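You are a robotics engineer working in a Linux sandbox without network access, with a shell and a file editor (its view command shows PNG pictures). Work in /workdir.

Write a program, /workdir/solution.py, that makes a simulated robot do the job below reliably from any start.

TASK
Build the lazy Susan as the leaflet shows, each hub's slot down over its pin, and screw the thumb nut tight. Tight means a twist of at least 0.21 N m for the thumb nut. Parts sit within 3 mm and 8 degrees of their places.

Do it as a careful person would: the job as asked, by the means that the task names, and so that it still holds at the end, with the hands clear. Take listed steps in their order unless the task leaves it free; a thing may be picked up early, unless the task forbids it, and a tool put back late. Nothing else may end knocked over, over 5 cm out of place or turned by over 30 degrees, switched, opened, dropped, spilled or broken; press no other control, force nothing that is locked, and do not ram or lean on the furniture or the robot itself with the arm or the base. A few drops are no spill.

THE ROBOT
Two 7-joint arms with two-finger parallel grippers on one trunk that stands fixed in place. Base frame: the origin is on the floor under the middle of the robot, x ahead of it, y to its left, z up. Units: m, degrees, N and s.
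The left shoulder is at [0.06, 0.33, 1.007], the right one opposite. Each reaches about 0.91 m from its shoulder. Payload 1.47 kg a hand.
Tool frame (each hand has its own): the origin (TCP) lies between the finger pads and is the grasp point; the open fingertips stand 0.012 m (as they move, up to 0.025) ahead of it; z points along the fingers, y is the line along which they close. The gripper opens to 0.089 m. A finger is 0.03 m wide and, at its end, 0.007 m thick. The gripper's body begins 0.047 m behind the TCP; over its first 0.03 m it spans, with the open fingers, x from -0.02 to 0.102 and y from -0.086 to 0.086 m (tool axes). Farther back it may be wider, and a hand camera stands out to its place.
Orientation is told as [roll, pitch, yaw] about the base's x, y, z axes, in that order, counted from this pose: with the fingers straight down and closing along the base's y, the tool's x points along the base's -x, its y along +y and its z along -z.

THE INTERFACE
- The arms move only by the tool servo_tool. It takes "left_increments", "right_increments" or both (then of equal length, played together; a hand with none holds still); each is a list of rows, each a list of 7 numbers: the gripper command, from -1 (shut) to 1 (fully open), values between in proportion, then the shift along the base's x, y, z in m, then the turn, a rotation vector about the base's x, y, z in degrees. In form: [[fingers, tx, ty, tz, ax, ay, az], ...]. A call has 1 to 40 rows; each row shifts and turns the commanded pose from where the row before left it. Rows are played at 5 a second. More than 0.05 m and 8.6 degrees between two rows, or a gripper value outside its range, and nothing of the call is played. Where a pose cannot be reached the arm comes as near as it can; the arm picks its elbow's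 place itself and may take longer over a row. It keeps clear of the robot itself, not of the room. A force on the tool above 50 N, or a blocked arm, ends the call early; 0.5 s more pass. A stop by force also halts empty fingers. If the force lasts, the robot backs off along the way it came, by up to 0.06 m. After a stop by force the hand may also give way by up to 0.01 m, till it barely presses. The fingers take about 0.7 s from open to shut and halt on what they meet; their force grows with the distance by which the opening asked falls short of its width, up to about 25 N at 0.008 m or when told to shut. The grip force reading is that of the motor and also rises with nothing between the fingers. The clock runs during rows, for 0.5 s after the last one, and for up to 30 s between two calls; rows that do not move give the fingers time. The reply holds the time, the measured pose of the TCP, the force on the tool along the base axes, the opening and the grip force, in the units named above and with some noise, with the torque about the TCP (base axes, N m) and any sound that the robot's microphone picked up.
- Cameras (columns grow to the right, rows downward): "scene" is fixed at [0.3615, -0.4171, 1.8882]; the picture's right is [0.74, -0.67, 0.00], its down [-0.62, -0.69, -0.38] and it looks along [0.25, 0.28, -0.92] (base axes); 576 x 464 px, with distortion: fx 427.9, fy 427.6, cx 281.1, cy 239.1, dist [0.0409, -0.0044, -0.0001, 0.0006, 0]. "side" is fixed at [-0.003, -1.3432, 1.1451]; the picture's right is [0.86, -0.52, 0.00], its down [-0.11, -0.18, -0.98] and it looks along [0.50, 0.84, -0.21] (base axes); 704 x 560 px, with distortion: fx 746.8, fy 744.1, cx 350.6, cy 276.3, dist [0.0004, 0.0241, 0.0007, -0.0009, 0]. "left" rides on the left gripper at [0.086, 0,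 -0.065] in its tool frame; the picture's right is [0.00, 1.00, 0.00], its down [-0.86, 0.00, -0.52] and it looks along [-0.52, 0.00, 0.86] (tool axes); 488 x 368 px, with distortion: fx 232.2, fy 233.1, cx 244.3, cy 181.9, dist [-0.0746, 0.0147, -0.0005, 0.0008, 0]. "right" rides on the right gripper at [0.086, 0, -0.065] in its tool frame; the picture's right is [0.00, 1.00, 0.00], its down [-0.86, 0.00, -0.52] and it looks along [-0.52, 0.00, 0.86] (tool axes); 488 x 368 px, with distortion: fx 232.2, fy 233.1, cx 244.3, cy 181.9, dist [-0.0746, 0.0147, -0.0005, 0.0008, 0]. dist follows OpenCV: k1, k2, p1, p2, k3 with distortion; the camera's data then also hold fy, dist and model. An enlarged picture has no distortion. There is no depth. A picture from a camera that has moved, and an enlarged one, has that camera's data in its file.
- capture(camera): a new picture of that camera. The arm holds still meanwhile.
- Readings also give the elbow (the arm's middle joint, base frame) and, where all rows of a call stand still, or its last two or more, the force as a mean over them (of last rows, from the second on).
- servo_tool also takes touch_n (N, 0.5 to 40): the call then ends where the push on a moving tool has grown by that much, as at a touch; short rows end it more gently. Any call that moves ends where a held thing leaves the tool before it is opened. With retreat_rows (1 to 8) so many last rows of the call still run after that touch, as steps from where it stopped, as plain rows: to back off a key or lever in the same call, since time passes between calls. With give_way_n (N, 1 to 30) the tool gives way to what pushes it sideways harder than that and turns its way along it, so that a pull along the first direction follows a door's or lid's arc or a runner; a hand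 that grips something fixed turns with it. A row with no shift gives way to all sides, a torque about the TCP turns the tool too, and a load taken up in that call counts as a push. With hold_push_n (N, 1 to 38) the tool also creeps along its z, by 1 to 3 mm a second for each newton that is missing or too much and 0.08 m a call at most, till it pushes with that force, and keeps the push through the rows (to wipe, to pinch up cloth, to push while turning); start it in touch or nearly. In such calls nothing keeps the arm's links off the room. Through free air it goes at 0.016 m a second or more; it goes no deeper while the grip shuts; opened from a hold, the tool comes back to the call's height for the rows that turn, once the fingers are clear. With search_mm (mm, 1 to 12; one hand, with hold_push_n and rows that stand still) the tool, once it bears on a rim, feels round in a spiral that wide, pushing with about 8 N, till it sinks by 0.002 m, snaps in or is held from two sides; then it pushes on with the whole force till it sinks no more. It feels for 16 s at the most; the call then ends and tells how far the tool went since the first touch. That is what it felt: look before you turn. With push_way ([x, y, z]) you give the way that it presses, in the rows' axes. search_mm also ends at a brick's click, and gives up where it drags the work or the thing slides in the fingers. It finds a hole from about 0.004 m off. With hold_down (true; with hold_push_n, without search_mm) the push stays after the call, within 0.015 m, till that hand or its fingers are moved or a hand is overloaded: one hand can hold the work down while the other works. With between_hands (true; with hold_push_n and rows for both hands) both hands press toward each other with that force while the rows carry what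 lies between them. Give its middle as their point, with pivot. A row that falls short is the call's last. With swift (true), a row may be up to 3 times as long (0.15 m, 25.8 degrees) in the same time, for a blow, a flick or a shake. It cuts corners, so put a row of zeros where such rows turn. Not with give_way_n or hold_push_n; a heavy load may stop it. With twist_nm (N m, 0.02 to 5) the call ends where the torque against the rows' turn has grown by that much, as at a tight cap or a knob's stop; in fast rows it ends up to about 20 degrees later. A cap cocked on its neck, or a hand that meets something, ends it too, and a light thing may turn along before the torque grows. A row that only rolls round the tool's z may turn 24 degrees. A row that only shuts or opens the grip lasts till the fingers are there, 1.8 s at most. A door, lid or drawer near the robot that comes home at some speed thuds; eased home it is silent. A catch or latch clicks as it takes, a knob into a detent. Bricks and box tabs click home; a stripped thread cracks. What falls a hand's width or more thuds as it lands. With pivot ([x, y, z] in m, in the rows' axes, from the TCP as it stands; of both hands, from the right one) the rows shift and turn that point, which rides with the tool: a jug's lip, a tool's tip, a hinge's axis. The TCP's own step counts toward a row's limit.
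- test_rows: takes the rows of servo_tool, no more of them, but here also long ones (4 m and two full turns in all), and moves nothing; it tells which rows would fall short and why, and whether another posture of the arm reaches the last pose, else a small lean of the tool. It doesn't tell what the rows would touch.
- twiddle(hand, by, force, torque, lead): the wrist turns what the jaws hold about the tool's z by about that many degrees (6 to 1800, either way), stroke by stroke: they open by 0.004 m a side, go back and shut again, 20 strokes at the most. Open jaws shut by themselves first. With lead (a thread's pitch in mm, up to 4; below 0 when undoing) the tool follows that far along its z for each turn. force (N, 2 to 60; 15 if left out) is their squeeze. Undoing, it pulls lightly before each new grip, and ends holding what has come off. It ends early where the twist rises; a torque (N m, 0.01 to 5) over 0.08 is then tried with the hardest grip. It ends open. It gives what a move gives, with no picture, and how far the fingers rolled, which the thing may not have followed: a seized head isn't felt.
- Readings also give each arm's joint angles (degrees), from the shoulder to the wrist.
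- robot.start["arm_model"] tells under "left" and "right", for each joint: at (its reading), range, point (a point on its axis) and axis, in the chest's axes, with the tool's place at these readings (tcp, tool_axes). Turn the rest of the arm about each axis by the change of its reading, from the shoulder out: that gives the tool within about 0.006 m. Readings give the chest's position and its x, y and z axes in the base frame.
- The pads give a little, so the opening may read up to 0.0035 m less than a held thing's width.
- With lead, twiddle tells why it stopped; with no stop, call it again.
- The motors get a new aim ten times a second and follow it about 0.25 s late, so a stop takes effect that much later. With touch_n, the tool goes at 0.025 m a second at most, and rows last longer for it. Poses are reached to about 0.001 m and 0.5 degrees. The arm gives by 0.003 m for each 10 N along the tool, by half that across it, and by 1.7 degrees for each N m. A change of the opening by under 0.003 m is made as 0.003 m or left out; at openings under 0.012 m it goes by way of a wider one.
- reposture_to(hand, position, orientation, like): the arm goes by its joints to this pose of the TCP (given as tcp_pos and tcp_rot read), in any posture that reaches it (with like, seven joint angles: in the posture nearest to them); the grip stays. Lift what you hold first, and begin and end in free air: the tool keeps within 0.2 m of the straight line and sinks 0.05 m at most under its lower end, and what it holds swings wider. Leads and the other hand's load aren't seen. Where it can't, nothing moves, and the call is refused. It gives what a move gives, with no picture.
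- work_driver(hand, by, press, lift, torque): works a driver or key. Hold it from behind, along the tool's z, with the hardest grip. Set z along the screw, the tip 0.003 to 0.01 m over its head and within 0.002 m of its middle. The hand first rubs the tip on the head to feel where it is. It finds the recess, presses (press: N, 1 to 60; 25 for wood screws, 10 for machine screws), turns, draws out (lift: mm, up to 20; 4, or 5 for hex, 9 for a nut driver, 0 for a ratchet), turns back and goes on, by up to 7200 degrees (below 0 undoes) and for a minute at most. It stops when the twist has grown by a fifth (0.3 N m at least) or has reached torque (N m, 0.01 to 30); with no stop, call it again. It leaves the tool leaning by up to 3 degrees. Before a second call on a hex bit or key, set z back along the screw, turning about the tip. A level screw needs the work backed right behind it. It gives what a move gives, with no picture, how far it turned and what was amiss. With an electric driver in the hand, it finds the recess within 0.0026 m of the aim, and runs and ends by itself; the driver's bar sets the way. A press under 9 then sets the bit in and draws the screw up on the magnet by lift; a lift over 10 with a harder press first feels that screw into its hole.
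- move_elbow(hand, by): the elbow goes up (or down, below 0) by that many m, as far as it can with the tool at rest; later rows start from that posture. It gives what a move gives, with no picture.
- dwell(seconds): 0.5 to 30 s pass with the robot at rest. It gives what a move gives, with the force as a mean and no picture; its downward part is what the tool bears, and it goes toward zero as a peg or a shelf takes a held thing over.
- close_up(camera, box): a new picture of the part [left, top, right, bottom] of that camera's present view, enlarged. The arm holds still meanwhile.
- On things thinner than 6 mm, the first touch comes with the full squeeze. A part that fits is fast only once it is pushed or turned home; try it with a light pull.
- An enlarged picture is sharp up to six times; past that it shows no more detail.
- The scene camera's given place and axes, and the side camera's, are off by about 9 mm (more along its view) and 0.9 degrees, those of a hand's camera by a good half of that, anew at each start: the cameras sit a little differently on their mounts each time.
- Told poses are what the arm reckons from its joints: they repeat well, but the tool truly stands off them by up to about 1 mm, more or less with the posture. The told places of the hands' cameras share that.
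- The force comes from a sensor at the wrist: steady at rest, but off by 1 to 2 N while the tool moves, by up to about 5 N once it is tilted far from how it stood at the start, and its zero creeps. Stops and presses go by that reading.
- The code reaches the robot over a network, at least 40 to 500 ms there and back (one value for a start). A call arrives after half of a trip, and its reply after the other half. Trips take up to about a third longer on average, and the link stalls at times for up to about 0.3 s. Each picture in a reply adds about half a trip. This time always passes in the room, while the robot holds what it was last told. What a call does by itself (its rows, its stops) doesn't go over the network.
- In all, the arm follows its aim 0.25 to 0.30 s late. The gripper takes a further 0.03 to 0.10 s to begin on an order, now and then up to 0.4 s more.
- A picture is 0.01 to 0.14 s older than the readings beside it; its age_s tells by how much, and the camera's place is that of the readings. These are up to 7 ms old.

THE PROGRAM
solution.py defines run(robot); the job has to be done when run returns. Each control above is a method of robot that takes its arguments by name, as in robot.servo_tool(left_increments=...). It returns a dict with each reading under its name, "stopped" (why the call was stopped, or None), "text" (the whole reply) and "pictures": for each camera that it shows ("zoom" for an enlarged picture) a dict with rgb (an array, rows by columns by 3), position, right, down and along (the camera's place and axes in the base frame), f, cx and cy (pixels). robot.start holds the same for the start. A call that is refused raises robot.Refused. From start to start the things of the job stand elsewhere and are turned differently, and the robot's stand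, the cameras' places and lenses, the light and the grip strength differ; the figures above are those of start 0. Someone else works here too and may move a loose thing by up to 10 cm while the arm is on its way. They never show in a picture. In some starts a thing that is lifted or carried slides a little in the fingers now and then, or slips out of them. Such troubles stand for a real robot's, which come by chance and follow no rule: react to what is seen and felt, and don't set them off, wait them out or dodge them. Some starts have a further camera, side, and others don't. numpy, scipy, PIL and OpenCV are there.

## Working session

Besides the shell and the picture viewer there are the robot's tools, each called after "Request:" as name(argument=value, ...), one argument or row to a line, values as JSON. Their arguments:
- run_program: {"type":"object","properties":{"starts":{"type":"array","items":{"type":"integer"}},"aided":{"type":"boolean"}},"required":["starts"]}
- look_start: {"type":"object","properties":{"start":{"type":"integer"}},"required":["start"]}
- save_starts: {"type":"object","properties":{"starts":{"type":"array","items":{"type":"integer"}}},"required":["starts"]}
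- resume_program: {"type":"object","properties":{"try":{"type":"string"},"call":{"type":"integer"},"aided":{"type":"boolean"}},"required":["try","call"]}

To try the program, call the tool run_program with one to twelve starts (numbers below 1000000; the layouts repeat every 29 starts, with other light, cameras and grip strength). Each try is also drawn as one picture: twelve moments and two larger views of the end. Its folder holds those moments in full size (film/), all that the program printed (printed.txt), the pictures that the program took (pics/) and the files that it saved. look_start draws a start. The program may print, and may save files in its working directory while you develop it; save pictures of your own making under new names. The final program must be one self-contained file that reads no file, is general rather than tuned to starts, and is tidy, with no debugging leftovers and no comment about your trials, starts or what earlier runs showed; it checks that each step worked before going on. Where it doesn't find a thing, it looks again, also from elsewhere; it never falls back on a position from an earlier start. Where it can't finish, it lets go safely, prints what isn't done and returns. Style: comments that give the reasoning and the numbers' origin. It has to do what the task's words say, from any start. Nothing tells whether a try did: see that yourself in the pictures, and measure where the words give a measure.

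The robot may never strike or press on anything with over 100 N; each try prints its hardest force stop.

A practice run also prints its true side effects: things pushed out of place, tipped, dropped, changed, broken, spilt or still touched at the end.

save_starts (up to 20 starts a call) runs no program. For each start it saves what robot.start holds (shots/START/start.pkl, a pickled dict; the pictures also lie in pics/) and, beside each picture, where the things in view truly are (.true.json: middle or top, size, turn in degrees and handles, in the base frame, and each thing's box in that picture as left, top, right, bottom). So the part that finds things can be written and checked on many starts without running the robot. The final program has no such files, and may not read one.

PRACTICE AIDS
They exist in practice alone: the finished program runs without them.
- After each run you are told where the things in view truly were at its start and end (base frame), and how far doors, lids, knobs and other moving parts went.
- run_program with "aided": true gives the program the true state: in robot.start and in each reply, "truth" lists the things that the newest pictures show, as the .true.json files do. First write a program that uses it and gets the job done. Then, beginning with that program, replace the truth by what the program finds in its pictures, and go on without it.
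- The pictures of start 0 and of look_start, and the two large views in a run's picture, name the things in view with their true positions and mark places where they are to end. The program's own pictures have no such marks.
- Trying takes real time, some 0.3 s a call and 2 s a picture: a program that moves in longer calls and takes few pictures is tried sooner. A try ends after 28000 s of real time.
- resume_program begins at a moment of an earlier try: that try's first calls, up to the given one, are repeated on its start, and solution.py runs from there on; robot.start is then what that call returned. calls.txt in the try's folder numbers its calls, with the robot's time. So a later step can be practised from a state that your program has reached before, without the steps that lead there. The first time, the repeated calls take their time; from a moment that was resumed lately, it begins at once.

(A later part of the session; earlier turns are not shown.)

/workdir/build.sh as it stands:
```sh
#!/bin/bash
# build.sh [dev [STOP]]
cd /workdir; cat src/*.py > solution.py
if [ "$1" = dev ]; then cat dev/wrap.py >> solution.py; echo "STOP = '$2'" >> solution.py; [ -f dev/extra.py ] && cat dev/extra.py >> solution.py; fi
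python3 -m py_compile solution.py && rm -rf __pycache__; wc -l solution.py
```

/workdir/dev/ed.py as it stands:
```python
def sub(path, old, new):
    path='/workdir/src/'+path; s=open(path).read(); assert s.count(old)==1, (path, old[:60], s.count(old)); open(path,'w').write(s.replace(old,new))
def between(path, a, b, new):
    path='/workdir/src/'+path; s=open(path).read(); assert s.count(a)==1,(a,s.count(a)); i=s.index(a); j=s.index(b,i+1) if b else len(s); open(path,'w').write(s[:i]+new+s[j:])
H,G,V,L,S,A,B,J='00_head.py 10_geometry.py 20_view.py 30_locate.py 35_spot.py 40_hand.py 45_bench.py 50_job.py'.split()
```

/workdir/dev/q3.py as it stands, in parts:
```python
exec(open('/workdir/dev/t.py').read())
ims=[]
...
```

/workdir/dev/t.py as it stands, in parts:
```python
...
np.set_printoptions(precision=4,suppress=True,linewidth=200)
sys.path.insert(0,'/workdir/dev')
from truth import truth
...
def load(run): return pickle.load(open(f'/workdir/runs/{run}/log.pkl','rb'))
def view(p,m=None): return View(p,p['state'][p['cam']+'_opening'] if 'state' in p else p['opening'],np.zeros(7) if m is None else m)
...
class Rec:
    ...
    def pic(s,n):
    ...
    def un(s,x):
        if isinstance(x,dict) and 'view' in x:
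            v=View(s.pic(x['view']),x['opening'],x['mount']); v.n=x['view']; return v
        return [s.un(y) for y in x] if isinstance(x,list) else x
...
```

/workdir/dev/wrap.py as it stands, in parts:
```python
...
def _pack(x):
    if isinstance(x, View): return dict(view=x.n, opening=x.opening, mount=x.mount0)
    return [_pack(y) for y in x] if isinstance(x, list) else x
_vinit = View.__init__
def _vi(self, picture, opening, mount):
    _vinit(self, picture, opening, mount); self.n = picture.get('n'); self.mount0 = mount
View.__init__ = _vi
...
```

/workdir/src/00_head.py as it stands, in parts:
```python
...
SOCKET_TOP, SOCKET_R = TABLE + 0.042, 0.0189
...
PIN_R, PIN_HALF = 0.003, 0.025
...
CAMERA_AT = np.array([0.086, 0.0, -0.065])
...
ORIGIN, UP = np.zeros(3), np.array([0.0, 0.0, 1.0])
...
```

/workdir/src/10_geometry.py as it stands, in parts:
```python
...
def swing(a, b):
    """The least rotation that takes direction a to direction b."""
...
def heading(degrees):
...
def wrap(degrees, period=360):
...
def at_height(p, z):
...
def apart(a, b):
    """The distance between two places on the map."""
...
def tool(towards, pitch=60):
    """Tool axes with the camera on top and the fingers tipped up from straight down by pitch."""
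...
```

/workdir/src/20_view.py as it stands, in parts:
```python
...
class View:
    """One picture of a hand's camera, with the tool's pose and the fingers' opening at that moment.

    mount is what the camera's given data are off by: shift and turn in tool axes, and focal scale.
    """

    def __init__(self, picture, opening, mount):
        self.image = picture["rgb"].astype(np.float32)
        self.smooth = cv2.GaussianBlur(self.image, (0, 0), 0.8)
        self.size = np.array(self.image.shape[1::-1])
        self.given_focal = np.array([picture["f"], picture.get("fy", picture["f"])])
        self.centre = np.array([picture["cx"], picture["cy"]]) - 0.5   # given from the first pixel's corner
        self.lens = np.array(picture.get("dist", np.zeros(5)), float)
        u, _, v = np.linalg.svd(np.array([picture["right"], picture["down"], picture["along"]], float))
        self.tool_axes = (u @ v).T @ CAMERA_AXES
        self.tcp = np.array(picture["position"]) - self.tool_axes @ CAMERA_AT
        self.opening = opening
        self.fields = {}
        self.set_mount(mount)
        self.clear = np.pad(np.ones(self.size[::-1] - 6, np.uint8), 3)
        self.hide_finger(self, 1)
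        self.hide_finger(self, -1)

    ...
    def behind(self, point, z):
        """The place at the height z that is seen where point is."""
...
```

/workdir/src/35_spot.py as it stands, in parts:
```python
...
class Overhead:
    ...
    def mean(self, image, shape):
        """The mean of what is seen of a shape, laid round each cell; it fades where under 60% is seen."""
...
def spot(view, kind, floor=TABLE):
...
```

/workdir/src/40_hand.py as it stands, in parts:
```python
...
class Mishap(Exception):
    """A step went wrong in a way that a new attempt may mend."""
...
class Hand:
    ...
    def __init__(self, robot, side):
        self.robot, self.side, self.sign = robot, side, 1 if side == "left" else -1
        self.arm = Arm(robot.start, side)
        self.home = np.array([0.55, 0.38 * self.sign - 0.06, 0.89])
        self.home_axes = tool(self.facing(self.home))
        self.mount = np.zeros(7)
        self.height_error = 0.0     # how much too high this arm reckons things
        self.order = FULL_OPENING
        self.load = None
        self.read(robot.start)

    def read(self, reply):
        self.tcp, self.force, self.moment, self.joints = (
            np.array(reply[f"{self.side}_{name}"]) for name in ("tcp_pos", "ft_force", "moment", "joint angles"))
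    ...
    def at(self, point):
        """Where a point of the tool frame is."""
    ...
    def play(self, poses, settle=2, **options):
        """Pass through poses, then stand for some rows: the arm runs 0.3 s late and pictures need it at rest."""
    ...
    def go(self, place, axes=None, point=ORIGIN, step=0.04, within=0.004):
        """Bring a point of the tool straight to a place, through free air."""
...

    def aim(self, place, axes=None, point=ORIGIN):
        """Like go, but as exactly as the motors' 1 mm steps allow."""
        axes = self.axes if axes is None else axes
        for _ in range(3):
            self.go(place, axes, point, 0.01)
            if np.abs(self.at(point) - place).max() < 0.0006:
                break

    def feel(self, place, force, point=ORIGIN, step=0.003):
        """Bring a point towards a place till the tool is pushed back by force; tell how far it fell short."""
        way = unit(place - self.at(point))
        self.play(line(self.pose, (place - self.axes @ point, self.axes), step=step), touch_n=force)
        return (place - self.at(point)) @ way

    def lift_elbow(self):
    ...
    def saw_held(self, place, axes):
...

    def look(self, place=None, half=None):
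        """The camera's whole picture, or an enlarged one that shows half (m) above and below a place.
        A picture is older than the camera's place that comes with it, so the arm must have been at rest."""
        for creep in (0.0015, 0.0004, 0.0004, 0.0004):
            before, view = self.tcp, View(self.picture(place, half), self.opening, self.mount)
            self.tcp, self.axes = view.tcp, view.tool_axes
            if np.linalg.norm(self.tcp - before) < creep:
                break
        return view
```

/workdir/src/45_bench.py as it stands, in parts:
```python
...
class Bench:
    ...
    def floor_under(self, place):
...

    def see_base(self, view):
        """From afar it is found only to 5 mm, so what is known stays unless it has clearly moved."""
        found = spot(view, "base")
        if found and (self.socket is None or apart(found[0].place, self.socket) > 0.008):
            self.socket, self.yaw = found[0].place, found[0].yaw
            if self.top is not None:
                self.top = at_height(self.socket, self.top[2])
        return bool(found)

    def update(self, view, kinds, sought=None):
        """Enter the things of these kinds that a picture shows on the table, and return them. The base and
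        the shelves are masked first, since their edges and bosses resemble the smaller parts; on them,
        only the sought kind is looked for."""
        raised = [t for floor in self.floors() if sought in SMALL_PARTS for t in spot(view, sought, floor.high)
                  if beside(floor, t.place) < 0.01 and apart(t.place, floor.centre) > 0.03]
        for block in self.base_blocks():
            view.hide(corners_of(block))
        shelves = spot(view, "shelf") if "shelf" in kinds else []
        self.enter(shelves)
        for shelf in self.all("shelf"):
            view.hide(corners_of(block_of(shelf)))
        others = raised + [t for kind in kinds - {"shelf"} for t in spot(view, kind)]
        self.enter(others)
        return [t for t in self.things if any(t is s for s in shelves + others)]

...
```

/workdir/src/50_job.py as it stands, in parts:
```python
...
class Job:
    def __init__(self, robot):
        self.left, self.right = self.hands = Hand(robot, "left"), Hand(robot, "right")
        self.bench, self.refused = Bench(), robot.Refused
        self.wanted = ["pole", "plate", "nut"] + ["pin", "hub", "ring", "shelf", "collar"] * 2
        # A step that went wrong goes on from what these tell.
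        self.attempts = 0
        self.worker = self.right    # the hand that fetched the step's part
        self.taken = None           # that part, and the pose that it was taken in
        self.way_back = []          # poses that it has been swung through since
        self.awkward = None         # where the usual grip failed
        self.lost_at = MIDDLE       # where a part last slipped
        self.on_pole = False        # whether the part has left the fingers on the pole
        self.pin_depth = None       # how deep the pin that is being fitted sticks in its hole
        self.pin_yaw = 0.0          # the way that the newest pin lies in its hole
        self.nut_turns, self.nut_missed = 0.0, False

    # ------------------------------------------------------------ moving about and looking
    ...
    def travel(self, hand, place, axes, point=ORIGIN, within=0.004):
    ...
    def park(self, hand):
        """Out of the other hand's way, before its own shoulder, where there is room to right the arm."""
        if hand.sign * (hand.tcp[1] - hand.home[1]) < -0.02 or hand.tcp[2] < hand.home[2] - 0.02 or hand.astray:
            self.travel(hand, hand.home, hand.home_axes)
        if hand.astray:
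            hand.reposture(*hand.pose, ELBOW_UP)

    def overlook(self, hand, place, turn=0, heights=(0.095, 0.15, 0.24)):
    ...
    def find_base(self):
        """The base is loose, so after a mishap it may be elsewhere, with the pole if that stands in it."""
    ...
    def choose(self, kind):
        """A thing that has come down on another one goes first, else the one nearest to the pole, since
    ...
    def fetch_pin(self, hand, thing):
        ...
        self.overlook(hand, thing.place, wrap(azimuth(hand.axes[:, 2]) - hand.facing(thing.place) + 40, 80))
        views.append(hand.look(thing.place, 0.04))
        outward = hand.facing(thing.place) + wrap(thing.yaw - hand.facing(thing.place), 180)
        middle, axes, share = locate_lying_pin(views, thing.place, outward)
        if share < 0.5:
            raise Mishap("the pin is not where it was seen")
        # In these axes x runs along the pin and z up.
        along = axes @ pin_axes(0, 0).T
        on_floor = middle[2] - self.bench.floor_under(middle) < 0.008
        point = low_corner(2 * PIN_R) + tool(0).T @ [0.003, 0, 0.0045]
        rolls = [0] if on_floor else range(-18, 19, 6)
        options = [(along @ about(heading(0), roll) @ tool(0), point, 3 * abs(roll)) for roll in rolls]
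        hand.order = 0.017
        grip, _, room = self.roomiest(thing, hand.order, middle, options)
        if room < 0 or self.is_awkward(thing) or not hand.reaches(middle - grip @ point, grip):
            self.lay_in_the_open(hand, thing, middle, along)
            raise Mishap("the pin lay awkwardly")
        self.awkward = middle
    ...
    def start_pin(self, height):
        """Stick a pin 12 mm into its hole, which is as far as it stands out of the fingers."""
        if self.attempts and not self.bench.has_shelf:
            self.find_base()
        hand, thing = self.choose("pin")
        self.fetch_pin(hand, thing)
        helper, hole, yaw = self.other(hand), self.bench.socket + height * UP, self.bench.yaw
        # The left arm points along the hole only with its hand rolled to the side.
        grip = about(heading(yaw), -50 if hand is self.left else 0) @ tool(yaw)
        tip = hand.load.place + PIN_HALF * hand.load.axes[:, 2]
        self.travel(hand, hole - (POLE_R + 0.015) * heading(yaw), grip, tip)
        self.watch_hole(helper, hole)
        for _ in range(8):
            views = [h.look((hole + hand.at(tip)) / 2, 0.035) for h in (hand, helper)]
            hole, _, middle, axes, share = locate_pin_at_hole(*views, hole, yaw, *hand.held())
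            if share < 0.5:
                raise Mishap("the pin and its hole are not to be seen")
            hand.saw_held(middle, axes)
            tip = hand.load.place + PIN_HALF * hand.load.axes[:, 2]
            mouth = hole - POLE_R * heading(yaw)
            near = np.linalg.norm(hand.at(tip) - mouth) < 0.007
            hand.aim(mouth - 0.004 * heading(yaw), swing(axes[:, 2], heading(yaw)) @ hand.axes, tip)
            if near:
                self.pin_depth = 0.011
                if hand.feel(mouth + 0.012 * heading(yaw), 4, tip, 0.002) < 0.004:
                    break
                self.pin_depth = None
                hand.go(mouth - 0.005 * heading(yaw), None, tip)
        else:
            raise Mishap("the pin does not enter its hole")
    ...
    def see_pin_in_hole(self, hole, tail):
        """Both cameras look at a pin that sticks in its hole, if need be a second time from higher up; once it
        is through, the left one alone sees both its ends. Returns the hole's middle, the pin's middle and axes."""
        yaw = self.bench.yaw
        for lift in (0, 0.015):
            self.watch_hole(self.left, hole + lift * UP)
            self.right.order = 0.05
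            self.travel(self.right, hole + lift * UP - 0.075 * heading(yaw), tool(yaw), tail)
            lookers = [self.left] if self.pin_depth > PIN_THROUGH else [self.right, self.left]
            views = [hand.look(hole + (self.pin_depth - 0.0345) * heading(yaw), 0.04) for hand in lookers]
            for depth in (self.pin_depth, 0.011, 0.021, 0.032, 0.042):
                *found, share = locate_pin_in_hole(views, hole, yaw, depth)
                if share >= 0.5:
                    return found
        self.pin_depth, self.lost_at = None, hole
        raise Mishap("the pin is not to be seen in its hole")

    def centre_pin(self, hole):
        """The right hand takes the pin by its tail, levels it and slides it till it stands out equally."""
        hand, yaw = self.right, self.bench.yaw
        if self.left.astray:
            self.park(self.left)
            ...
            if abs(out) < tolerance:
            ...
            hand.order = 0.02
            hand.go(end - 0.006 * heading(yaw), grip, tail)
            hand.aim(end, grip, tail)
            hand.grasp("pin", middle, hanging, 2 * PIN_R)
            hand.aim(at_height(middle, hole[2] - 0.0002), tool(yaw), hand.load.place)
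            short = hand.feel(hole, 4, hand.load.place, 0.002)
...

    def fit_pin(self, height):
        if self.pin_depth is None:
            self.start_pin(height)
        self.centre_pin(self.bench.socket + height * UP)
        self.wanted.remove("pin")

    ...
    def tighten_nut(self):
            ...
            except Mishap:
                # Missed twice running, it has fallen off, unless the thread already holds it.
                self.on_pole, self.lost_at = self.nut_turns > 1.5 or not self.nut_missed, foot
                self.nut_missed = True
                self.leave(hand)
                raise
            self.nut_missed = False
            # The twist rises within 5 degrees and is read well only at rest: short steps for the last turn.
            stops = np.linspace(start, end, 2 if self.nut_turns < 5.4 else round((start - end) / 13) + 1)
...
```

```bash
cd /workdir; rm -f dev/extra.py; cp -r src dev/src_070; cat > dev/e1.py <<'EOF'
import sys; sys.path.insert(0,'/workdir/dev')
from ed import *
# --- one frame for pictures and moves
sub(V,'''    """One picture of a hand's camera, with the tool's pose and the fingers' opening at that moment.

    mount is what the camera's given data are off by: shift and turn in tool axes, and focal scale.
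    """

    def __init__(self, picture, opening, mount):''','''    """One picture of a hand's camera, with the TCP's reading and the fingers' opening at that moment.

    mount is what the camera's given data are off by: shift and turn in tool axes, and focal scale.
    The camera is placed from the reading, since the arm is steered by that; the place that comes
    with the picture may differ from it by 2 mm.
    """

    def __init__(self, picture, tcp, opening, mount):''')
sub(V,'''        self.tcp = np.array(picture["position"]) - self.tool_axes @ CAMERA_AT
        self.opening = opening
''','''        self.tcp, self.opening = tcp, opening
''')
s=open(A).read()
a=s.index('    def look(self, place=None, half=None):')
s=s[:a]+'''    def camera_offset(self, picture):
        return self.axes.T @ (picture["position"] - self.tcp)

    def look(self, place=None, half=None):
        """The camera's whole picture, or an enlarged one that shows half (m) above and below a place.
        The arm must have been at rest. If it has crept on since it was read, the camera's given place
        lies otherwise against the reading than it did before."""
        for _ in range(4):
            picture = self.picture(place, half)
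            before, self.offset = self.offset, self.camera_offset(picture)
            if np.linalg.norm(self.offset - before) < 0.001:
                break
            self.play([], 1)
        return View(picture, self.tcp, self.opening, self.mount)
'''
open(A,'w').write(s)
sub(A,'''        self.read(robot.start)

''','''        self.read(robot.start)
        self.offset = self.camera_offset(robot.start["pictures"][side])

''')
# --- aim
between(A,'    def aim(self','    def feel(self','''    def aim(self, place, axes, point, way=-UP):
        """Like go, but to 0.5 mm across the way of approach. The arm leaves out a step of under 1 mm
        and adds it to the next one, so each correction backs off by 3 mm and comes again."""
        tcp = place - axes @ point
        self.go(place - 0.003 * way, axes, point, 0.01)
        for _ in range(3):
            self.play([(tcp - 0.003 * way, axes), (tcp, axes)])
            if self.stopped or np.linalg.norm(np.cross(self.at(point) - place, way)) < 0.0005:
                break

''')
sub(J,'swing(axes[:, 2], heading(yaw)) @ hand.axes, tip)','swing(axes[:, 2], heading(yaw)) @ hand.axes, tip, heading(yaw))')
sub(J,'''            hand.go(end - 0.006 * heading(yaw), grip, tail)
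            hand.aim(end, grip, tail)
''','''            hand.go(end - 0.006 * heading(yaw), grip, tail)
            hand.aim(end, grip, tail, heading(yaw))
''')
sub(J,'hand.aim(at_height(middle, hole[2] - 0.0002), tool(yaw), hand.load.place)','hand.aim(at_height(middle, hole[2] - 0.0002), tool(yaw), hand.load.place, heading(yaw))')
# --- a pin that lies flat
sub(J,'''        on_floor = middle[2] - self.bench.floor_under(middle) < 0.008
''','''        floor = self.bench.floor_under(middle + 0.005 * UP)
        on_floor = middle[2] - floor < 0.008
        if on_floor and abs(axes[2, 2]) < 0.01:
            # The height of a pin that lies flat is seen up to 5 mm too low, but the floor tells it.
            middle = np.mean([view.behind(middle, floor + PIN_R) for view in views], 0)
''')
# --- a base that has been pushed along
between(B,'    def see_base(self','    def update(self','''    def base_seen(self, place, exact_to):
        """What is known of the base's place stays unless it has clearly moved. Tells whether it has."""
        moved = self.socket is None or apart(place, self.socket) > exact_to
        if moved:
            self.socket = at_height(place, SOCKET_TOP)
            if self.top is not None:
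                self.top = at_height(place, self.top[2])
        return moved

    def see_base(self, view):
        found = spot(view, "base")
        if found and self.base_seen(found[0].place, 0.008):
            self.yaw = found[0].yaw
        return bool(found)

''')
sub(J,'''        if self.attempts and not self.bench.has_shelf:
            self.find_base()
        hand, thing = self.choose("pin")
''','''        hand, thing = self.choose("pin")
''')
sub(J,'''            hand.saw_held(middle, axes)
            tip = hand.load.place + PIN_HALF''','''            hand.saw_held(middle, axes)
            if not self.bench.has_shelf:    # the bare base slides under a miss, and the lower hole shows where to
                self.bench.base_seen(hole, 0.003)
            tip = hand.load.place + PIN_HALF''')
sub(J,'''        self.pin_depth, self.lost_at = None, hole
        raise Mishap("the pin is not to be seen in its hole")''','''        if self.missed:
            self.pin_depth, self.lost_at = None, hole
        self.missed = not self.missed
        raise Mishap("the pin is not to be seen in its hole")''')
sub(J,'''                if share >= 0.5:
                    return found
''','''                if share >= 0.5:
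                    self.missed = False
                    return found
''')
sub(J,'''        if self.pin_depth is None:
            self.start_pin(height)
''','''        if self.attempts and not self.bench.has_shelf:
            self.find_base()
        if self.pin_depth is None:
            self.start_pin(height)
''')
sub(J,'''        self.nut_turns, self.nut_missed = 0.0, False
''','''        self.missed = False         # a pin or the nut that is missed twice running has fallen off
        self.nut_turns = 0.0
''')
sub(J,'''                # Missed twice running, it has fallen off, unless the thread already holds it.
                self.on_pole, self.lost_at = self.nut_turns > 1.5 or not self.nut_missed, foot
                self.nut_missed = True
''','''                # After 1.5 turns the thread holds it for sure.
                self.on_pole, self.lost_at = self.nut_turns > 1.5 or not self.missed, foot
                self.missed = True
''')
sub(J,'            self.nut_missed = False\n','            self.missed = False\n')
sub(J,'''            self.travel(hand, hand.home, hand.home_axes)
            hand.lift_elbow()
''','''            self.travel(hand, hand.home, hand.home_axes)
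            for _ in range(2):      # one call turns the upper arm by some 45 degrees
                hand.lift_elbow()
''')
# dev tools
W='/workdir/dev/wrap.py'
sub(W,'dict(view=x.n, opening=x.opening,','dict(view=x.n, tcp=x.tcp, opening=x.opening,')
sub(W,'''def _vi(self, picture, opening, mount):
    _vinit(self, picture, opening, mount)''','''def _vi(self, picture, tcp, opening, mount):
    _vinit(self, picture, tcp, opening, mount)''')
sub('/workdir/dev/t.py',"View(s.pic(x['view']),x['opening']","View(s.pic(x['view']),x['tcp'],x['opening']")
EOF
python3 dev/e1.py; grep -n "nut_missed" src/*; grep -n "base" src/35_spot.py | head; sed -n '/^def spot_base/,/^def /p' src/35_spot.py | head -30; ./build.sh dev ""
```

```text
src/50_job.py:27:        self.nut_turns, self.nut_missed = 0.0, False
src/50_job.py:751:                self.on_pole, self.lost_at = self.nut_turns > 1.5 or not self.nut_missed, foot
src/50_job.py:752:                self.nut_missed = True
src/50_job.py:755:            self.nut_missed = False
13:# the socket's top for the base. yaw is the way that a pin or the pole lies, or the base's x.
120:def spot_base(view):
129:    return chart.peaks("base", score * socket, 0.45, 0.2, BASE_TOP - SOCKET_TOP, yaws)
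133:    if kind == "base":
134:        return spot_base(view)
def spot_base(view):
    """A square tan board with a white socket in its middle."""
    def within_and_without(x, y):
        return [np.abs(np.maximum(np.abs(x), np.abs(y)) - BASE_HALF - s) < 0.006 for s in (-0.006, 0.006)]

    chart = Overhead(view, BASE_TOP, 0.003)
    tan = ((chart.brightness > 0.15) & (chart.blueness < 0.1)).astype(np.float32)
    score, yaws = chart.best_yaw(tan, np.arange(-45, 45, 3), 0.175, within_and_without)
    socket = chart.mean(chart.brightness, chart.stencil(0.03)[2] < 0.03) > 0.4
    return chart.peaks("base", score * socket, 0.45, 0.2, BASE_TOP - SOCKET_TOP, yaws)


def spot(view, kind, floor=TABLE):
2178 solution.py
Traceback (most recent call last):
  File "/workdir/dev/e1.py", line 21, in <module>
    s=open(A).read()
      ~~~~^^^
FileNotFoundError: [Errno 2] No such file or directory: '40_hand.py'
```

```bash
cd /workdir; cat dev/ed.py; cp dev/src_070/* src/; sed -i "s#s=open(A).read()#s=open('/workdir/src/'+A).read()#; s#open(A,'w').write(s)#open('/workdir/src/'+A,'w').write(s)#; s#W='/workdir/dev/wrap.py'#W='../dev/wrap.py'#; s#sub('/workdir/dev/t.py'#sub('../dev/t.py'#" dev/e1.py; python3 dev/e1.py; grep -n "nut_missed" src/*; ./build.sh dev ""; diff -r dev/src_070 src | head -220
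```

```text
def sub(path, old, new):
    path='/workdir/src/'+path; s=open(path).read(); assert s.count(old)==1, (path, old[:60], s.count(old)); open(path,'w').write(s.replace(old,new))
def between(path, a, b, new):
    path='/workdir/src/'+path; s=open(path).read(); assert s.count(a)==1,(a,s.count(a)); i=s.index(a); j=s.index(b,i+1) if b else len(s); open(path,'w').write(s[:i]+new+s[j:])
H,G,V,L,S,A,B,J='00_head.py 10_geometry.py 20_view.py 30_locate.py 35_spot.py 40_hand.py 45_bench.py 50_job.py'.split()
2203 solution.py
diff -r dev/src_070/20_view.py src/20_view.py
17c17
<     """One picture of a hand's camera, with the tool's pose and the fingers' opening at that moment.
---
>     """One picture of a hand's camera, with the TCP's reading and the fingers' opening at that moment.
19a20,21
>     The camera is placed from the reading, since the arm is steered by that; the place that comes
>     with the picture may differ from it by 2 mm.
22c24
<     def __init__(self, picture, opening, mount):
---
>     def __init__(self, picture, tcp, opening, mount):
31,32c33
<         self.tcp = np.array(picture["position"]) - self.tool_axes @ CAMERA_AT
<         self.opening = opening
---
>         self.tcp, self.opening = tcp, opening
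diff -r dev/src_070/40_hand.py src/40_hand.py
88a89
>         self.offset = self.camera_offset(robot.start["pictures"][side])
152,154c153,157
<     def aim(self, place, axes=None, point=ORIGIN):
<         """Like go, but as exactly as the motors' 1 mm steps allow."""
<         axes = self.axes if axes is None else axes
---
>     def aim(self, place, axes, point, way=-UP):
>         """Like go, but to 0.5 mm across the way of approach. The arm leaves out a step of under 1 mm
>         and adds it to the next one, so each correction backs off by 3 mm and comes again."""
>         tcp = place - axes @ point
>         self.go(place - 0.003 * way, axes, point, 0.01)
156,157c159,160
<             self.go(place, axes, point, 0.01)
<             if np.abs(self.at(point) - place).max() < 0.0006:
---
>             self.play([(tcp - 0.003 * way, axes), (tcp, axes)])
>             if self.stopped or np.linalg.norm(np.cross(self.at(point) - place, way)) < 0.0005:
213a217,219
>     def camera_offset(self, picture):
>         return self.axes.T @ (picture["position"] - self.tcp)
> 
216,220c222,227
<         A picture is older than the camera's place that comes with it, so the arm must have been at rest."""
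<         for creep in (0.0015, 0.0004, 0.0004, 0.0004):
<             before, view = self.tcp, View(self.picture(place, half), self.opening, self.mount)
<             self.tcp, self.axes = view.tcp, view.tool_axes
<             if np.linalg.norm(self.tcp - before) < creep:
---
>         The arm must have been at rest. If it has crept on since it was read, the camera's given place
>         lies otherwise against the reading than it did before."""
>         for _ in range(4):
>             picture = self.picture(place, half)
>             before, self.offset = self.offset, self.camera_offset(picture)
>             if np.linalg.norm(self.offset - before) < 0.001:
222c229,230
<         return view
---
>             self.play([], 1)
>         return View(picture, self.tcp, self.opening, self.mount)
diff -r dev/src_070/45_bench.py src/45_bench.py
128a129,137
>     def base_seen(self, place, exact_to):
>         """What is known of the base's place stays unless it has clearly moved. Tells whether it has."""
>         moved = self.socket is None or apart(place, self.socket) > exact_to
>         if moved:
>             self.socket = at_height(place, SOCKET_TOP)
>             if self.top is not None:
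>                 self.top = at_height(place, self.top[2])
>         return moved
> 
130d138
<         """From afar it is found only to 5 mm, so what is known stays unless it has clearly moved."""
132,135c140,141
<         if found and (self.socket is None or apart(found[0].place, self.socket) > 0.008):
<             self.socket, self.yaw = found[0].place, found[0].yaw
<             if self.top is not None:
<                 self.top = at_height(self.socket, self.top[2])
---
>         if found and self.base_seen(found[0].place, 0.008):
>             self.yaw = found[0].yaw
diff -r dev/src_070/50_job.py src/50_job.py
27c27,28
<         self.nut_turns, self.nut_missed = 0.0, False
---
>         self.missed = False         # a pin or the nut that is missed twice running has fallen off
>         self.nut_turns = 0.0
421c422,426
<         on_floor = middle[2] - self.bench.floor_under(middle) < 0.008
---
>         floor = self.bench.floor_under(middle + 0.005 * UP)
>         on_floor = middle[2] - floor < 0.008
>         if on_floor and abs(axes[2, 2]) < 0.01:
>             # The height of a pin that lies flat is seen up to 5 mm too low, but the floor tells it.
>             middle = np.mean([view.behind(middle, floor + PIN_R) for view in views], 0)
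453,454d457
<         if self.attempts and not self.bench.has_shelf:
<             self.find_base()
468a472,473
>             if not self.bench.has_shelf:    # the bare base slides under a miss, and the lower hole shows where to
>                 self.bench.base_seen(hole, 0.003)
472c477
<             hand.aim(mouth - 0.004 * heading(yaw), swing(axes[:, 2], heading(yaw)) @ hand.axes, tip)
---
>             hand.aim(mouth - 0.004 * heading(yaw), swing(axes[:, 2], heading(yaw)) @ hand.axes, tip, heading(yaw))
496a502
>                     self.missed = False
498c504,506
<         self.pin_depth, self.lost_at = None, hole
---
>         if self.missed:
>             self.pin_depth, self.lost_at = None, hole
>         self.missed = not self.missed
522c530
<             hand.aim(end, grip, tail)
---
>             hand.aim(end, grip, tail, heading(yaw))
524c532
<             hand.aim(at_height(middle, hole[2] - 0.0002), tool(yaw), hand.load.place)
---
>             hand.aim(at_height(middle, hole[2] - 0.0002), tool(yaw), hand.load.place, heading(yaw))
531a540,541
>         if self.attempts and not self.bench.has_shelf:
>             self.find_base()
558c568,569
<             hand.lift_elbow()
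---
>             for _ in range(2):      # one call turns the upper arm by some 45 degrees
>                 hand.lift_elbow()
750,752c761,763
<                 # Missed twice running, it has fallen off, unless the thread already holds it.
<                 self.on_pole, self.lost_at = self.nut_turns > 1.5 or not self.nut_missed, foot
<                 self.nut_missed = True
---
>                 # After 1.5 turns the thread holds it for sure.
>                 self.on_pole, self.lost_at = self.nut_turns > 1.5 or not self.missed, foot
>                 self.missed = True
755c766
<             self.nut_missed = False
---
>             self.missed = False
```

```bash
cd /workdir; cat > dev/e2.py <<'EOF'
import sys; sys.path.insert(0,'/workdir/dev')
from ed import *
sub(J,'''        if self.attempts and not self.bench.has_shelf:
            self.find_base()
        if self.pin_depth is None:
''','''        if self.attempts and not self.bench.has_shelf and (self.pin_depth is None or self.missed):
            self.find_base()
        if self.pin_depth is None:
''')
sub(B,'''    def see_base(self, view):
''','''    def see_base(self, view):
        """From afar it is found only to 5 mm."""
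''')
EOF
python3 dev/e2.py; ./build.sh dev ""
```

```text
2204 solution.py
```

Request:
run_program(
  starts=[172,168,178,179,180,181,182,183],
)

```text
start 172: the program ran to its end; ended at 1339 s after 599 calls; force stops 0; side effects: none; picture: runs/075_start172/film.png
truly, at the start (base frame, m): carousel base middle [0.776, -0.109, 0.761], turned -83.0 degrees; carousel pole middle [0.576, -0.129, 0.759], turned -4.0 degrees; shelf pin middle [0.709, 0.059, 0.757], turned -83.0 degrees; shelf hub middle [0.578, 0.117, 0.751], turned -92.0 degrees; bearing ring middle [0.589, 0.197, 0.744], turned -86.0 degrees; carousel shelf middle [0.771, 0.244, 0.755], turned -84.0 degrees; shelf collar middle [0.595, 0.256, 0.747], turned -89.0 degrees; shelf pin middle [0.636, -0.262, 0.757], turned -87.0 degrees; shelf hub middle [0.581, -0.333, 0.751], turned -90.0 degrees; bearing ring middle [0.57, -0.401, 0.744], turned -115.0 degrees; carousel shelf middle [0.765, -0.441, 0.755], turned -84.0 degrees; shelf collar middle [0.573, -0.461, 0.747], turned -92.0 degrees; pivot plate middle [0.56, 0.362, 0.746], turned -97.0 degrees; thumb nut middle [0.545, -0.523, 0.747], turned -98.0 degrees; pole rest middle [0.577, -0.129, 0.749], turned -94.0 degrees; pin rest middle [0.636, -0.262, 0.748], turned -87.0 degrees
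truly, at the end (base frame, m): carousel base middle [0.777, -0.109, 0.761], turned -83.0 degrees; carousel pole middle [0.777, -0.109, 0.892], turned 95.0 degrees; shelf pin middle [0.776, -0.109, 0.801], turned -87.0 degrees; shelf hub middle [0.776, -0.109, 0.922], turned -87.0 degrees; bearing ring middle [0.776, -0.109, 0.937], turned -111.0 degrees; carousel shelf middle [0.776, -0.109, 0.956], turned -111.0 degrees; shelf collar middle [0.776, -0.109, 0.978], turned -116.0 degrees; shelf pin middle [0.777, -0.109, 0.916], turned -87.0 degrees; shelf hub middle [0.777, -0.109, 0.807], turned -87.0 degrees; bearing ring middle [0.776, -0.109, 0.822], turned -92.0 degrees; carousel shelf middle [0.777, -0.109, 0.841], turned -62.0 degrees; shelf collar middle [0.777, -0.109, 0.863], turned -64.0 degrees; pivot plate middle [0.777, -0.108, 1.013], turned -140.0 degrees; thumb nut middle [0.777, -0.109, 1.026], turned -63.0 degrees; pin rest middle [0.636, -0.262, 0.748], turned -87.0 degrees; pin rest middle [0.709, 0.059, 0.748], turned -85.0 degrees
[598 t1335] The thumb nut took 0.35 N m.
[598 t1335] The lazy Susan is built.
calls 599 time 1339 cpu 82

start 168: the program ran to its end; ended at 1366 s after 645 calls; force stops 0; side effects: none; picture: runs/075_start168/film.png
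truly, at the start (base frame, m): carousel base middle [0.728, -0.105, 0.761], turned -85.0 degrees; carousel pole middle [0.565, -0.06, 0.759], turned -4.0 degrees; shelf pin middle [0.739, 0.071, 0.757], turned -93.0 degrees; shelf hub middle [0.572, 0.134, 0.751], turned -97.0 degrees; bearing ring middle [0.558, 0.205, 0.744], turned -88.0 degrees; carousel shelf middle [0.754, 0.232, 0.755], turned -90.0 degrees; shelf collar middle [0.563, 0.288, 0.747], turned -53.0 degrees; shelf pin middle [0.693, -0.268, 0.757], turned -86.0 degrees; shelf hub middle [0.572, -0.335, 0.751], turned -103.0 degrees; bearing ring middle [0.549, -0.407, 0.744], turned -86.0 degrees; carousel shelf middle [0.75, -0.433, 0.755], turned -90.0 degrees; shelf collar middle [0.575, -0.472, 0.747], turned -109.0 degrees; pivot plate middle [0.57, 0.387, 0.746], turned -76.0 degrees; thumb nut middle [0.607, -0.602, 0.747], turned -104.0 degrees; pole rest middle [0.566, -0.06, 0.749], turned -94.0 degrees; pin rest middle [0.693, -0.267, 0.748], turned -86.0 degrees
truly, at the end (base frame, m): carousel base middle [0.787, -0.106, 0.761], turned -85.0 degrees; carousel pole middle [0.787, -0.106, 0.892], turned 93.0 degrees; shelf pin middle [0.788, -0.106, 0.801], turned -88.0 degrees; shelf hub middle [0.787, -0.106, 0.922], turned -88.0 degrees; bearing ring middle [0.787, -0.106, 0.937], turned -107.0 degrees; carousel shelf middle [0.787, -0.106, 0.956], turned -115.0 degrees; shelf collar middle [0.787, -0.106, 0.978], turned -88.0 degrees; shelf pin middle [0.786, -0.106, 0.916], turned -88.0 degrees; shelf hub middle [0.788, -0.106, 0.807], turned -88.0 degrees; bearing ring middle [0.787, -0.107, 0.822], turned -62.0 degrees; carousel shelf middle [0.787, -0.107, 0.841],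 turned -67.0 degrees; shelf collar middle [0.787, -0.107, 0.863], turned -80.0 degrees; pivot plate middle [0.787, -0.105, 1.013], turned -118.0 degrees; thumb nut middle [0.787, -0.106, 1.026], turned -56.0 degrees; pin rest middle [0.693, -0.267, 0.748], turned -86.0 degrees; pin rest middle [0.739, 0.071, 0.748], turned -93.0 degrees
[52 t104] stand the pole in the base: the tang and the socket are not to be seen
[644 t1362] The thumb nut took 0.36 N m.
[644 t1362] The lazy Susan is built.
calls 645 time 1366 cpu 86

start 178: the program ran to its end; ended at 1144 s after 578 calls; force stops 0; side effects: none; picture: runs/075_start178/film.png
truly, at the start (base frame, m): carousel base middle [0.74, -0.125, 0.761], turned -90.0 degrees; carousel pole middle [0.559, -0.077, 0.759], turned -2.0 degrees; shelf pin middle [0.756, 0.054, 0.757], turned -92.0 degrees; shelf hub middle [0.582, 0.131, 0.751], turned -95.0 degrees; bearing ring middle [0.593, 0.196, 0.744], turned -88.0 degrees; carousel shelf middle [0.764, 0.244, 0.755], turned -91.0 degrees; shelf collar middle [0.559, 0.315, 0.747], turned -77.0 degrees; shelf pin middle [0.673, -0.306, 0.757], turned -102.0 degrees; shelf hub middle [0.565, -0.324, 0.751], turned -115.0 degrees; bearing ring middle [0.605, -0.412, 0.744], turned -68.0 degrees; carousel shelf middle [0.876, -0.402, 0.755], turned -99.0 degrees; shelf collar middle [0.678, -0.497, 0.747], turned -114.0 degrees; pivot plate middle [0.567, 0.388, 0.746], turned -106.0 degrees; thumb nut middle [0.677, -0.578, 0.747], turned -103.0 degrees; pole rest middle [0.56, -0.076, 0.749], turned -92.0 degrees; pin rest middle [0.673, -0.306, 0.748], turned -102.0 degrees
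truly, at the end (base frame, m): carousel base middle [0.74, -0.125, 0.761], turned -90.0 degrees; carousel pole middle [0.74, -0.125, 0.892], turned 87.0 degrees; shelf pin middle [0.741, -0.125, 0.801], turned -93.0 degrees; shelf hub middle [0.74, -0.125, 0.922], turned -97.0 degrees; bearing ring middle [0.74, -0.125, 0.937], turned -110.0 degrees; carousel shelf middle [0.74, -0.124, 0.956], turned -121.0 degrees; shelf collar middle [0.74, -0.125, 0.978], turned -114.0 degrees; shelf pin middle [0.739, -0.125, 0.916], turned -96.0 degrees; shelf hub middle [0.741, -0.125, 0.807], turned -93.0 degrees; bearing ring middle [0.74, -0.125, 0.822], turned -37.0 degrees; carousel shelf middle [0.741, -0.124, 0.841], turned -81.0 degrees; shelf collar middle [0.741, -0.124, 0.863], turned -91.0 degrees; pivot plate middle [0.74, -0.124, 1.013], turned -153.0 degrees; thumb nut middle [0.74, -0.125, 1.026], turned -59.0 degrees; pin rest middle [0.673, -0.306, 0.748], turned -102.0 degrees; pin rest middle [0.756, 0.053, 0.748], turned -92.0 degrees
[409 t693] screw the thumb nut tight: the nut slipped out of the fingers
[575 t1135] The thumb nut took 0.40 N m.
[575 t1135] The lazy Susan is built.
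calls 578 time 1144 cpu 82

start 179: the program ran to its end; ended at 1202 s after 620 calls; force stops 0; side effects: none; picture: runs/075_start179/film.png
truly, at the start (base frame, m): carousel base middle [0.734, -0.117, 0.761], turned -92.0 degrees; carousel pole middle [0.563, -0.062, 0.759], turned -9.0 degrees; shelf pin middle [0.703, 0.038, 0.757], turned -112.0 degrees; shelf hub middle [0.551, 0.134, 0.751], turned -96.0 degrees; bearing ring middle [0.552, 0.214, 0.744], turned -89.0 degrees; carousel shelf middle [0.755, 0.225, 0.755], turned -90.0 degrees; shelf collar middle [0.591, 0.305, 0.747], turned -101.0 degrees; shelf pin middle [0.75, -0.291, 0.757], turned -93.0 degrees; shelf hub middle [0.647, -0.387, 0.751], turned -102.0 degrees; bearing ring middle [0.659, -0.285, 0.744], turned -53.0 degrees; carousel shelf middle [0.846, -0.465, 0.755], turned -91.0 degrees; shelf collar middle [0.621, -0.468, 0.747], turned -75.0 degrees; pivot plate middle [0.557, 0.383, 0.746], turned -91.0 degrees; thumb nut middle [0.641, -0.543, 0.747], turned -90.0 degrees; pole rest middle [0.564, -0.061, 0.749], turned -99.0 degrees; pin rest middle [0.703, 0.038, 0.748], turned -112.0 degrees
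truly, at the end (base frame, m): carousel base middle [0.734, -0.117, 0.761], turned -92.0 degrees; carousel pole middle [0.734, -0.117, 0.892], turned 86.0 degrees; shelf pin middle [0.734, -0.116, 0.801], turned -94.0 degrees; shelf hub middle [0.734, -0.116, 0.922], turned -96.0 degrees; bearing ring middle [0.734, -0.116, 0.937], turned -112.0 degrees; carousel shelf middle [0.735, -0.117, 0.841], turned -118.0 degrees; shelf collar middle [0.734, -0.116, 0.978], turned -126.0 degrees; shelf pin middle [0.734, -0.116, 0.916], turned 84.0 degrees; shelf hub middle [0.735, -0.117, 0.807], turned -94.0 degrees; bearing ring middle [0.734, -0.117, 0.822], turned -43.0 degrees; carousel shelf middle [0.734, -0.116, 0.956], turned -66.0 degrees; shelf collar middle [0.735, -0.117, 0.863], turned -47.0 degrees; pivot plate middle [0.734, -0.116, 1.013], turned -130.0 degrees; thumb nut middle [0.734, -0.117, 1.026], turned -55.0 degrees; pin rest middle [0.748, -0.291, 0.748], turned -96.0 degrees; pin rest middle [0.703, 0.038, 0.748], turned -112.0 degrees
[139 t237] fit the lower hub: the hub slipped out of the fingers
[140 t238] fit the lower hub: the right arm was stopped: stopped in row 1 (right hand): the held thing left the tool; the commanded pose is now the measured one
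[259 t462] fit the upper pin: the pin slipped out of the fingers
[617 t1192] The thumb nut took 0.39 N m.
[617 t1192] The lazy Susan is built.
calls 620 time 1202 cpu 118

start 180: the program ran to its end; ended at 1438 s after 587 calls; force stops 0; side effects: none; picture: runs/075_start180/film.png
truly, at the start (base frame, m): carousel base middle [0.735, -0.097, 0.761], turned -99.0 degrees; carousel pole middle [0.554, -0.12, 0.759], turned 2.0 degrees; shelf pin middle [0.643, 0.061, 0.757], turned -85.0 degrees; shelf hub middle [0.548, 0.135, 0.751], turned -91.0 degrees; bearing ring middle [0.589, 0.208, 0.744], turned -86.0 degrees; carousel shelf middle [0.755, 0.225, 0.755], turned -90.0 degrees; shelf collar middle [0.584, 0.263, 0.747], turned -92.0 degrees; shelf pin middle [0.73, -0.274, 0.757], turned -60.0 degrees; shelf hub middle [0.595, -0.326, 0.751], turned -97.0 degrees; bearing ring middle [0.637, -0.448, 0.744], turned -89.0 degrees; carousel shelf middle [0.811, -0.444, 0.755], turned -90.0 degrees; shelf collar middle [0.574, -0.458, 0.747], turned -76.0 degrees; pivot plate middle [0.573, 0.393, 0.746], turned -93.0 degrees; thumb nut middle [0.55, -0.529, 0.747], turned -82.0 degrees; pole rest middle [0.554, -0.119, 0.749], turned -88.0 degrees; pin rest middle [0.643, 0.061, 0.748], turned -85.0 degrees
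truly, at the end (base frame, m): carousel base middle [0.735, -0.097, 0.761], turned -99.0 degrees; carousel pole middle [0.735, -0.097, 0.892], turned 78.0 degrees; shelf pin middle [0.735, -0.097, 0.916], turned -103.0 degrees; shelf hub middle [0.736, -0.097, 0.922], turned -103.0 degrees; bearing ring middle [0.735, -0.096, 0.822], turned -123.0 degrees; carousel shelf middle [0.736, -0.096, 0.841], turned -117.0 degrees; shelf collar middle [0.736, -0.096, 0.863], turned -120.0 degrees; shelf pin middle [0.736, -0.097, 0.801], turned -103.0 degrees; shelf hub middle [0.735, -0.097, 0.807], turned -102.0 degrees; bearing ring middle [0.735, -0.097, 0.937], turned -61.0 degrees; carousel shelf middle [0.735, -0.097, 0.956], turned -65.0 degrees; shelf collar middle [0.735, -0.097, 0.978], turned -44.0 degrees; pivot plate middle [0.735, -0.096, 1.013], turned -132.0 degrees; thumb nut middle [0.735, -0.097, 1.026], turned -36.0 degrees; pin rest middle [0.73, -0.274, 0.748], turned -59.0 degrees; pin rest middle [0.643, 0.061, 0.748], turned -85.0 degrees
[586 t1434] The thumb nut took 0.34 N m.
[586 t1434] The lazy Susan is built.
calls 587 time 1438 cpu 82

start 181: the program ran to its end; ended at 1299 s after 626 calls; force stops 0; side effects: none; picture: runs/075_start181/film.png
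truly, at the start (base frame, m): carousel base middle [0.737, -0.105, 0.761], turned -92.0 degrees; carousel pole middle [0.558, -0.1, 0.759], turned 5.0 degrees; shelf pin middle [0.703, 0.054, 0.757], turned -76.0 degrees; shelf hub middle [0.569, 0.124, 0.751], turned -102.0 degrees; bearing ring middle [0.56, 0.191, 0.744], turned -76.0 degrees; carousel shelf middle [0.755, 0.225, 0.755], turned -90.0 degrees; shelf collar middle [0.582, 0.265, 0.747], turned -96.0 degrees; shelf pin middle [0.674, -0.264, 0.757], turned -82.0 degrees; shelf hub middle [0.57, -0.314, 0.751], turned -103.0 degrees; bearing ring middle [0.595, -0.383, 0.744], turned -70.0 degrees; carousel shelf middle [0.784, -0.453, 0.755], turned -81.0 degrees; shelf collar middle [0.542, -0.489, 0.747], turned -88.0 degrees; pivot plate middle [0.574, 0.392, 0.746], turned -112.0 degrees; thumb nut middle [0.581, -0.59, 0.747], turned -67.0 degrees; pole rest middle [0.559, -0.099, 0.749], turned -85.0 degrees; pin rest middle [0.674, -0.263, 0.748], turned -82.0 degrees
truly, at the end (base frame, m): carousel base middle [0.737, -0.105, 0.761], turned -92.0 degrees; carousel pole middle [0.737, -0.105, 0.892], turned 86.0 degrees; shelf pin middle [0.738, -0.105, 0.801], turned -93.0 degrees; shelf hub middle [0.737, -0.105, 0.922], turned -96.0 degrees; bearing ring middle [0.737, -0.105, 0.937], turned -96.0 degrees; carousel shelf middle [0.737, -0.105, 0.841], turned -118.0 degrees; shelf collar middle [0.737, -0.105, 0.863], turned -125.0 degrees; shelf pin middle [0.737, -0.105, 0.916], turned -96.0 degrees; shelf hub middle [0.736, -0.105, 0.807], turned -93.0 degrees; bearing ring middle [0.737, -0.105, 0.822], turned -51.0 degrees; carousel shelf middle [0.736, -0.105, 0.956], turned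 -55.0 degrees; shelf collar middle [0.736, -0.105, 0.978], turned -55.0 degrees; pivot plate middle [0.736, -0.104, 1.013], turned -155.0 degrees; thumb nut middle [0.737, -0.105, 1.026], turned -23.0 degrees; pin rest middle [0.674, -0.263, 0.748], turned -82.0 degrees; pin rest middle [0.703, 0.054, 0.748], turned -76.0 degrees
[404 t728] fit the pivot plate: the plate slipped out of the fingers
[623 t1288] The thumb nut took 0.25 N m.
[623 t1288] The lazy Susan is built.
calls 626 time 1299 cpu 84

start 182: the program ran to its end; ended at 1157 s after 565 calls; force stops 0; side effects: none; picture: runs/075_start182/film.png
truly, at the start (base frame, m): carousel base middle [0.736, -0.095, 0.761], turned -94.0 degrees; carousel pole middle [0.547, -0.082, 0.759], turned 3.0 degrees; shelf pin middle [0.677, 0.075, 0.757], turned -81.0 degrees; shelf hub middle [0.563, 0.116, 0.751], turned -91.0 degrees; bearing ring middle [0.59, 0.182, 0.744], turned -95.0 degrees; carousel shelf middle [0.772, 0.251, 0.755], turned -85.0 degrees; shelf collar middle [0.546, 0.262, 0.747], turned -94.0 degrees; shelf pin middle [0.669, -0.267, 0.757], turned -85.0 degrees; shelf hub middle [0.56, -0.27, 0.751], turned -103.0 degrees; bearing ring middle [0.596, -0.394, 0.744], turned -76.0 degrees; carousel shelf middle [0.803, -0.437, 0.755], turned -95.0 degrees; shelf collar middle [0.552, -0.488, 0.747], turned -66.0 degrees; pivot plate middle [0.575, 0.38, 0.746], turned -82.0 degrees; thumb nut middle [0.563, -0.553, 0.747], turned -94.0 degrees; pole rest middle [0.548, -0.082, 0.749], turned -87.0 degrees; pin rest middle [0.669, -0.266, 0.748], turned -85.0 degrees
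truly, at the end (base frame, m): carousel base middle [0.736, -0.095, 0.761], turned -94.0 degrees; carousel pole middle [0.736, -0.095, 0.892], turned 84.0 degrees; shelf pin middle [0.735, -0.095, 0.916], turned -97.0 degrees; shelf hub middle [0.736, -0.095, 0.922], turned -97.0 degrees; bearing ring middle [0.736, -0.095, 0.822], turned -111.0 degrees; carousel shelf middle [0.736, -0.095, 0.841], turned -115.0 degrees; shelf collar middle [0.736, -0.095, 0.863], turned -121.0 degrees; shelf pin middle [0.736, -0.095, 0.801], turned -98.0 degrees; shelf hub middle [0.736, -0.095, 0.807], turned -98.0 degrees; bearing ring middle [0.736, -0.095, 0.937], turned -52.0 degrees; carousel shelf middle [0.736, -0.094, 0.956], turned -71.0 degrees; shelf collar middle [0.736, -0.094, 0.978], turned -30.0 degrees; pivot plate middle [0.735, -0.094, 1.013], turned -126.0 degrees; thumb nut middle [0.736, -0.095, 1.026], turned -56.0 degrees; pin rest middle [0.669, -0.267, 0.748], turned -85.0 degrees; pin rest middle [0.677, 0.076, 0.748], turned -81.0 degrees
[563 t1152] The thumb nut took 0.37 N m.
[563 t1152] The lazy Susan is built.
calls 565 time 1157 cpu 80

start 183: the program ran to its end; ended at 1302 s after 593 calls; force stops 0; side effects: none; picture: runs/075_start183/film.png
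truly, at the start (base frame, m): carousel base middle [0.749, -0.108, 0.761], turned -89.0 degrees; carousel pole middle [0.571, -0.113, 0.759], turned -4.0 degrees; shelf pin middle [0.641, 0.059, 0.757], turned -95.0 degrees; shelf hub middle [0.551, 0.065, 0.751], turned -89.0 degrees; bearing ring middle [0.558, 0.172, 0.744], turned -99.0 degrees; carousel shelf middle [0.755, 0.225, 0.755], turned -90.0 degrees; shelf collar middle [0.557, 0.278, 0.747], turned -59.0 degrees; shelf pin middle [0.728, -0.257, 0.757], turned -80.0 degrees; shelf hub middle [0.599, -0.337, 0.751], turned -76.0 degrees; bearing ring middle [0.554, -0.411, 0.744], turned -88.0 degrees; carousel shelf middle [0.833, -0.453, 0.755], turned -79.0 degrees; shelf collar middle [0.631, -0.479, 0.747], turned -71.0 degrees; pivot plate middle [0.678, 0.402, 0.746], turned -102.0 degrees; thumb nut middle [0.635, -0.608, 0.747], turned -80.0 degrees; pole rest middle [0.571, -0.112, 0.749], turned -94.0 degrees; pin rest middle [0.641, 0.059, 0.748], turned -95.0 degrees
truly, at the end (base frame, m): carousel base middle [0.749, -0.108, 0.761], turned -89.0 degrees; carousel pole middle [0.749, -0.108, 0.892], turned 88.0 degrees; shelf pin middle [0.75, -0.109, 0.916], turned -94.0 degrees; shelf hub middle [0.749, -0.108, 0.807], turned -94.0 degrees; bearing ring middle [0.749, -0.108, 0.822], turned -116.0 degrees; carousel shelf middle [0.75, -0.109, 0.841], turned -117.0 degrees; shelf collar middle [0.75, -0.109, 0.978], turned -92.0 degrees; shelf pin middle [0.75, -0.109, 0.801], turned -94.0 degrees; shelf hub middle [0.75, -0.109, 0.922], turned -95.0 degrees; bearing ring middle [0.75, -0.109, 0.937], turned -63.0 degrees; carousel shelf middle [0.75, -0.109, 0.956], turned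 -55.0 degrees; shelf collar middle [0.75, -0.109, 0.863], turned -38.0 degrees; pivot plate middle [0.749, -0.108, 1.013], turned -151.0 degrees; thumb nut middle [0.749, -0.108, 1.026], turned -34.0 degrees; pin rest middle [0.728, -0.257, 0.748], turned -80.0 degrees; pin rest middle [0.641, 0.059, 0.748], turned -95.0 degrees
[592 t1298] The thumb nut took 0.28 N m.
[592 t1298] The lazy Susan is built.
calls 593 time 1302 cpu 83
```

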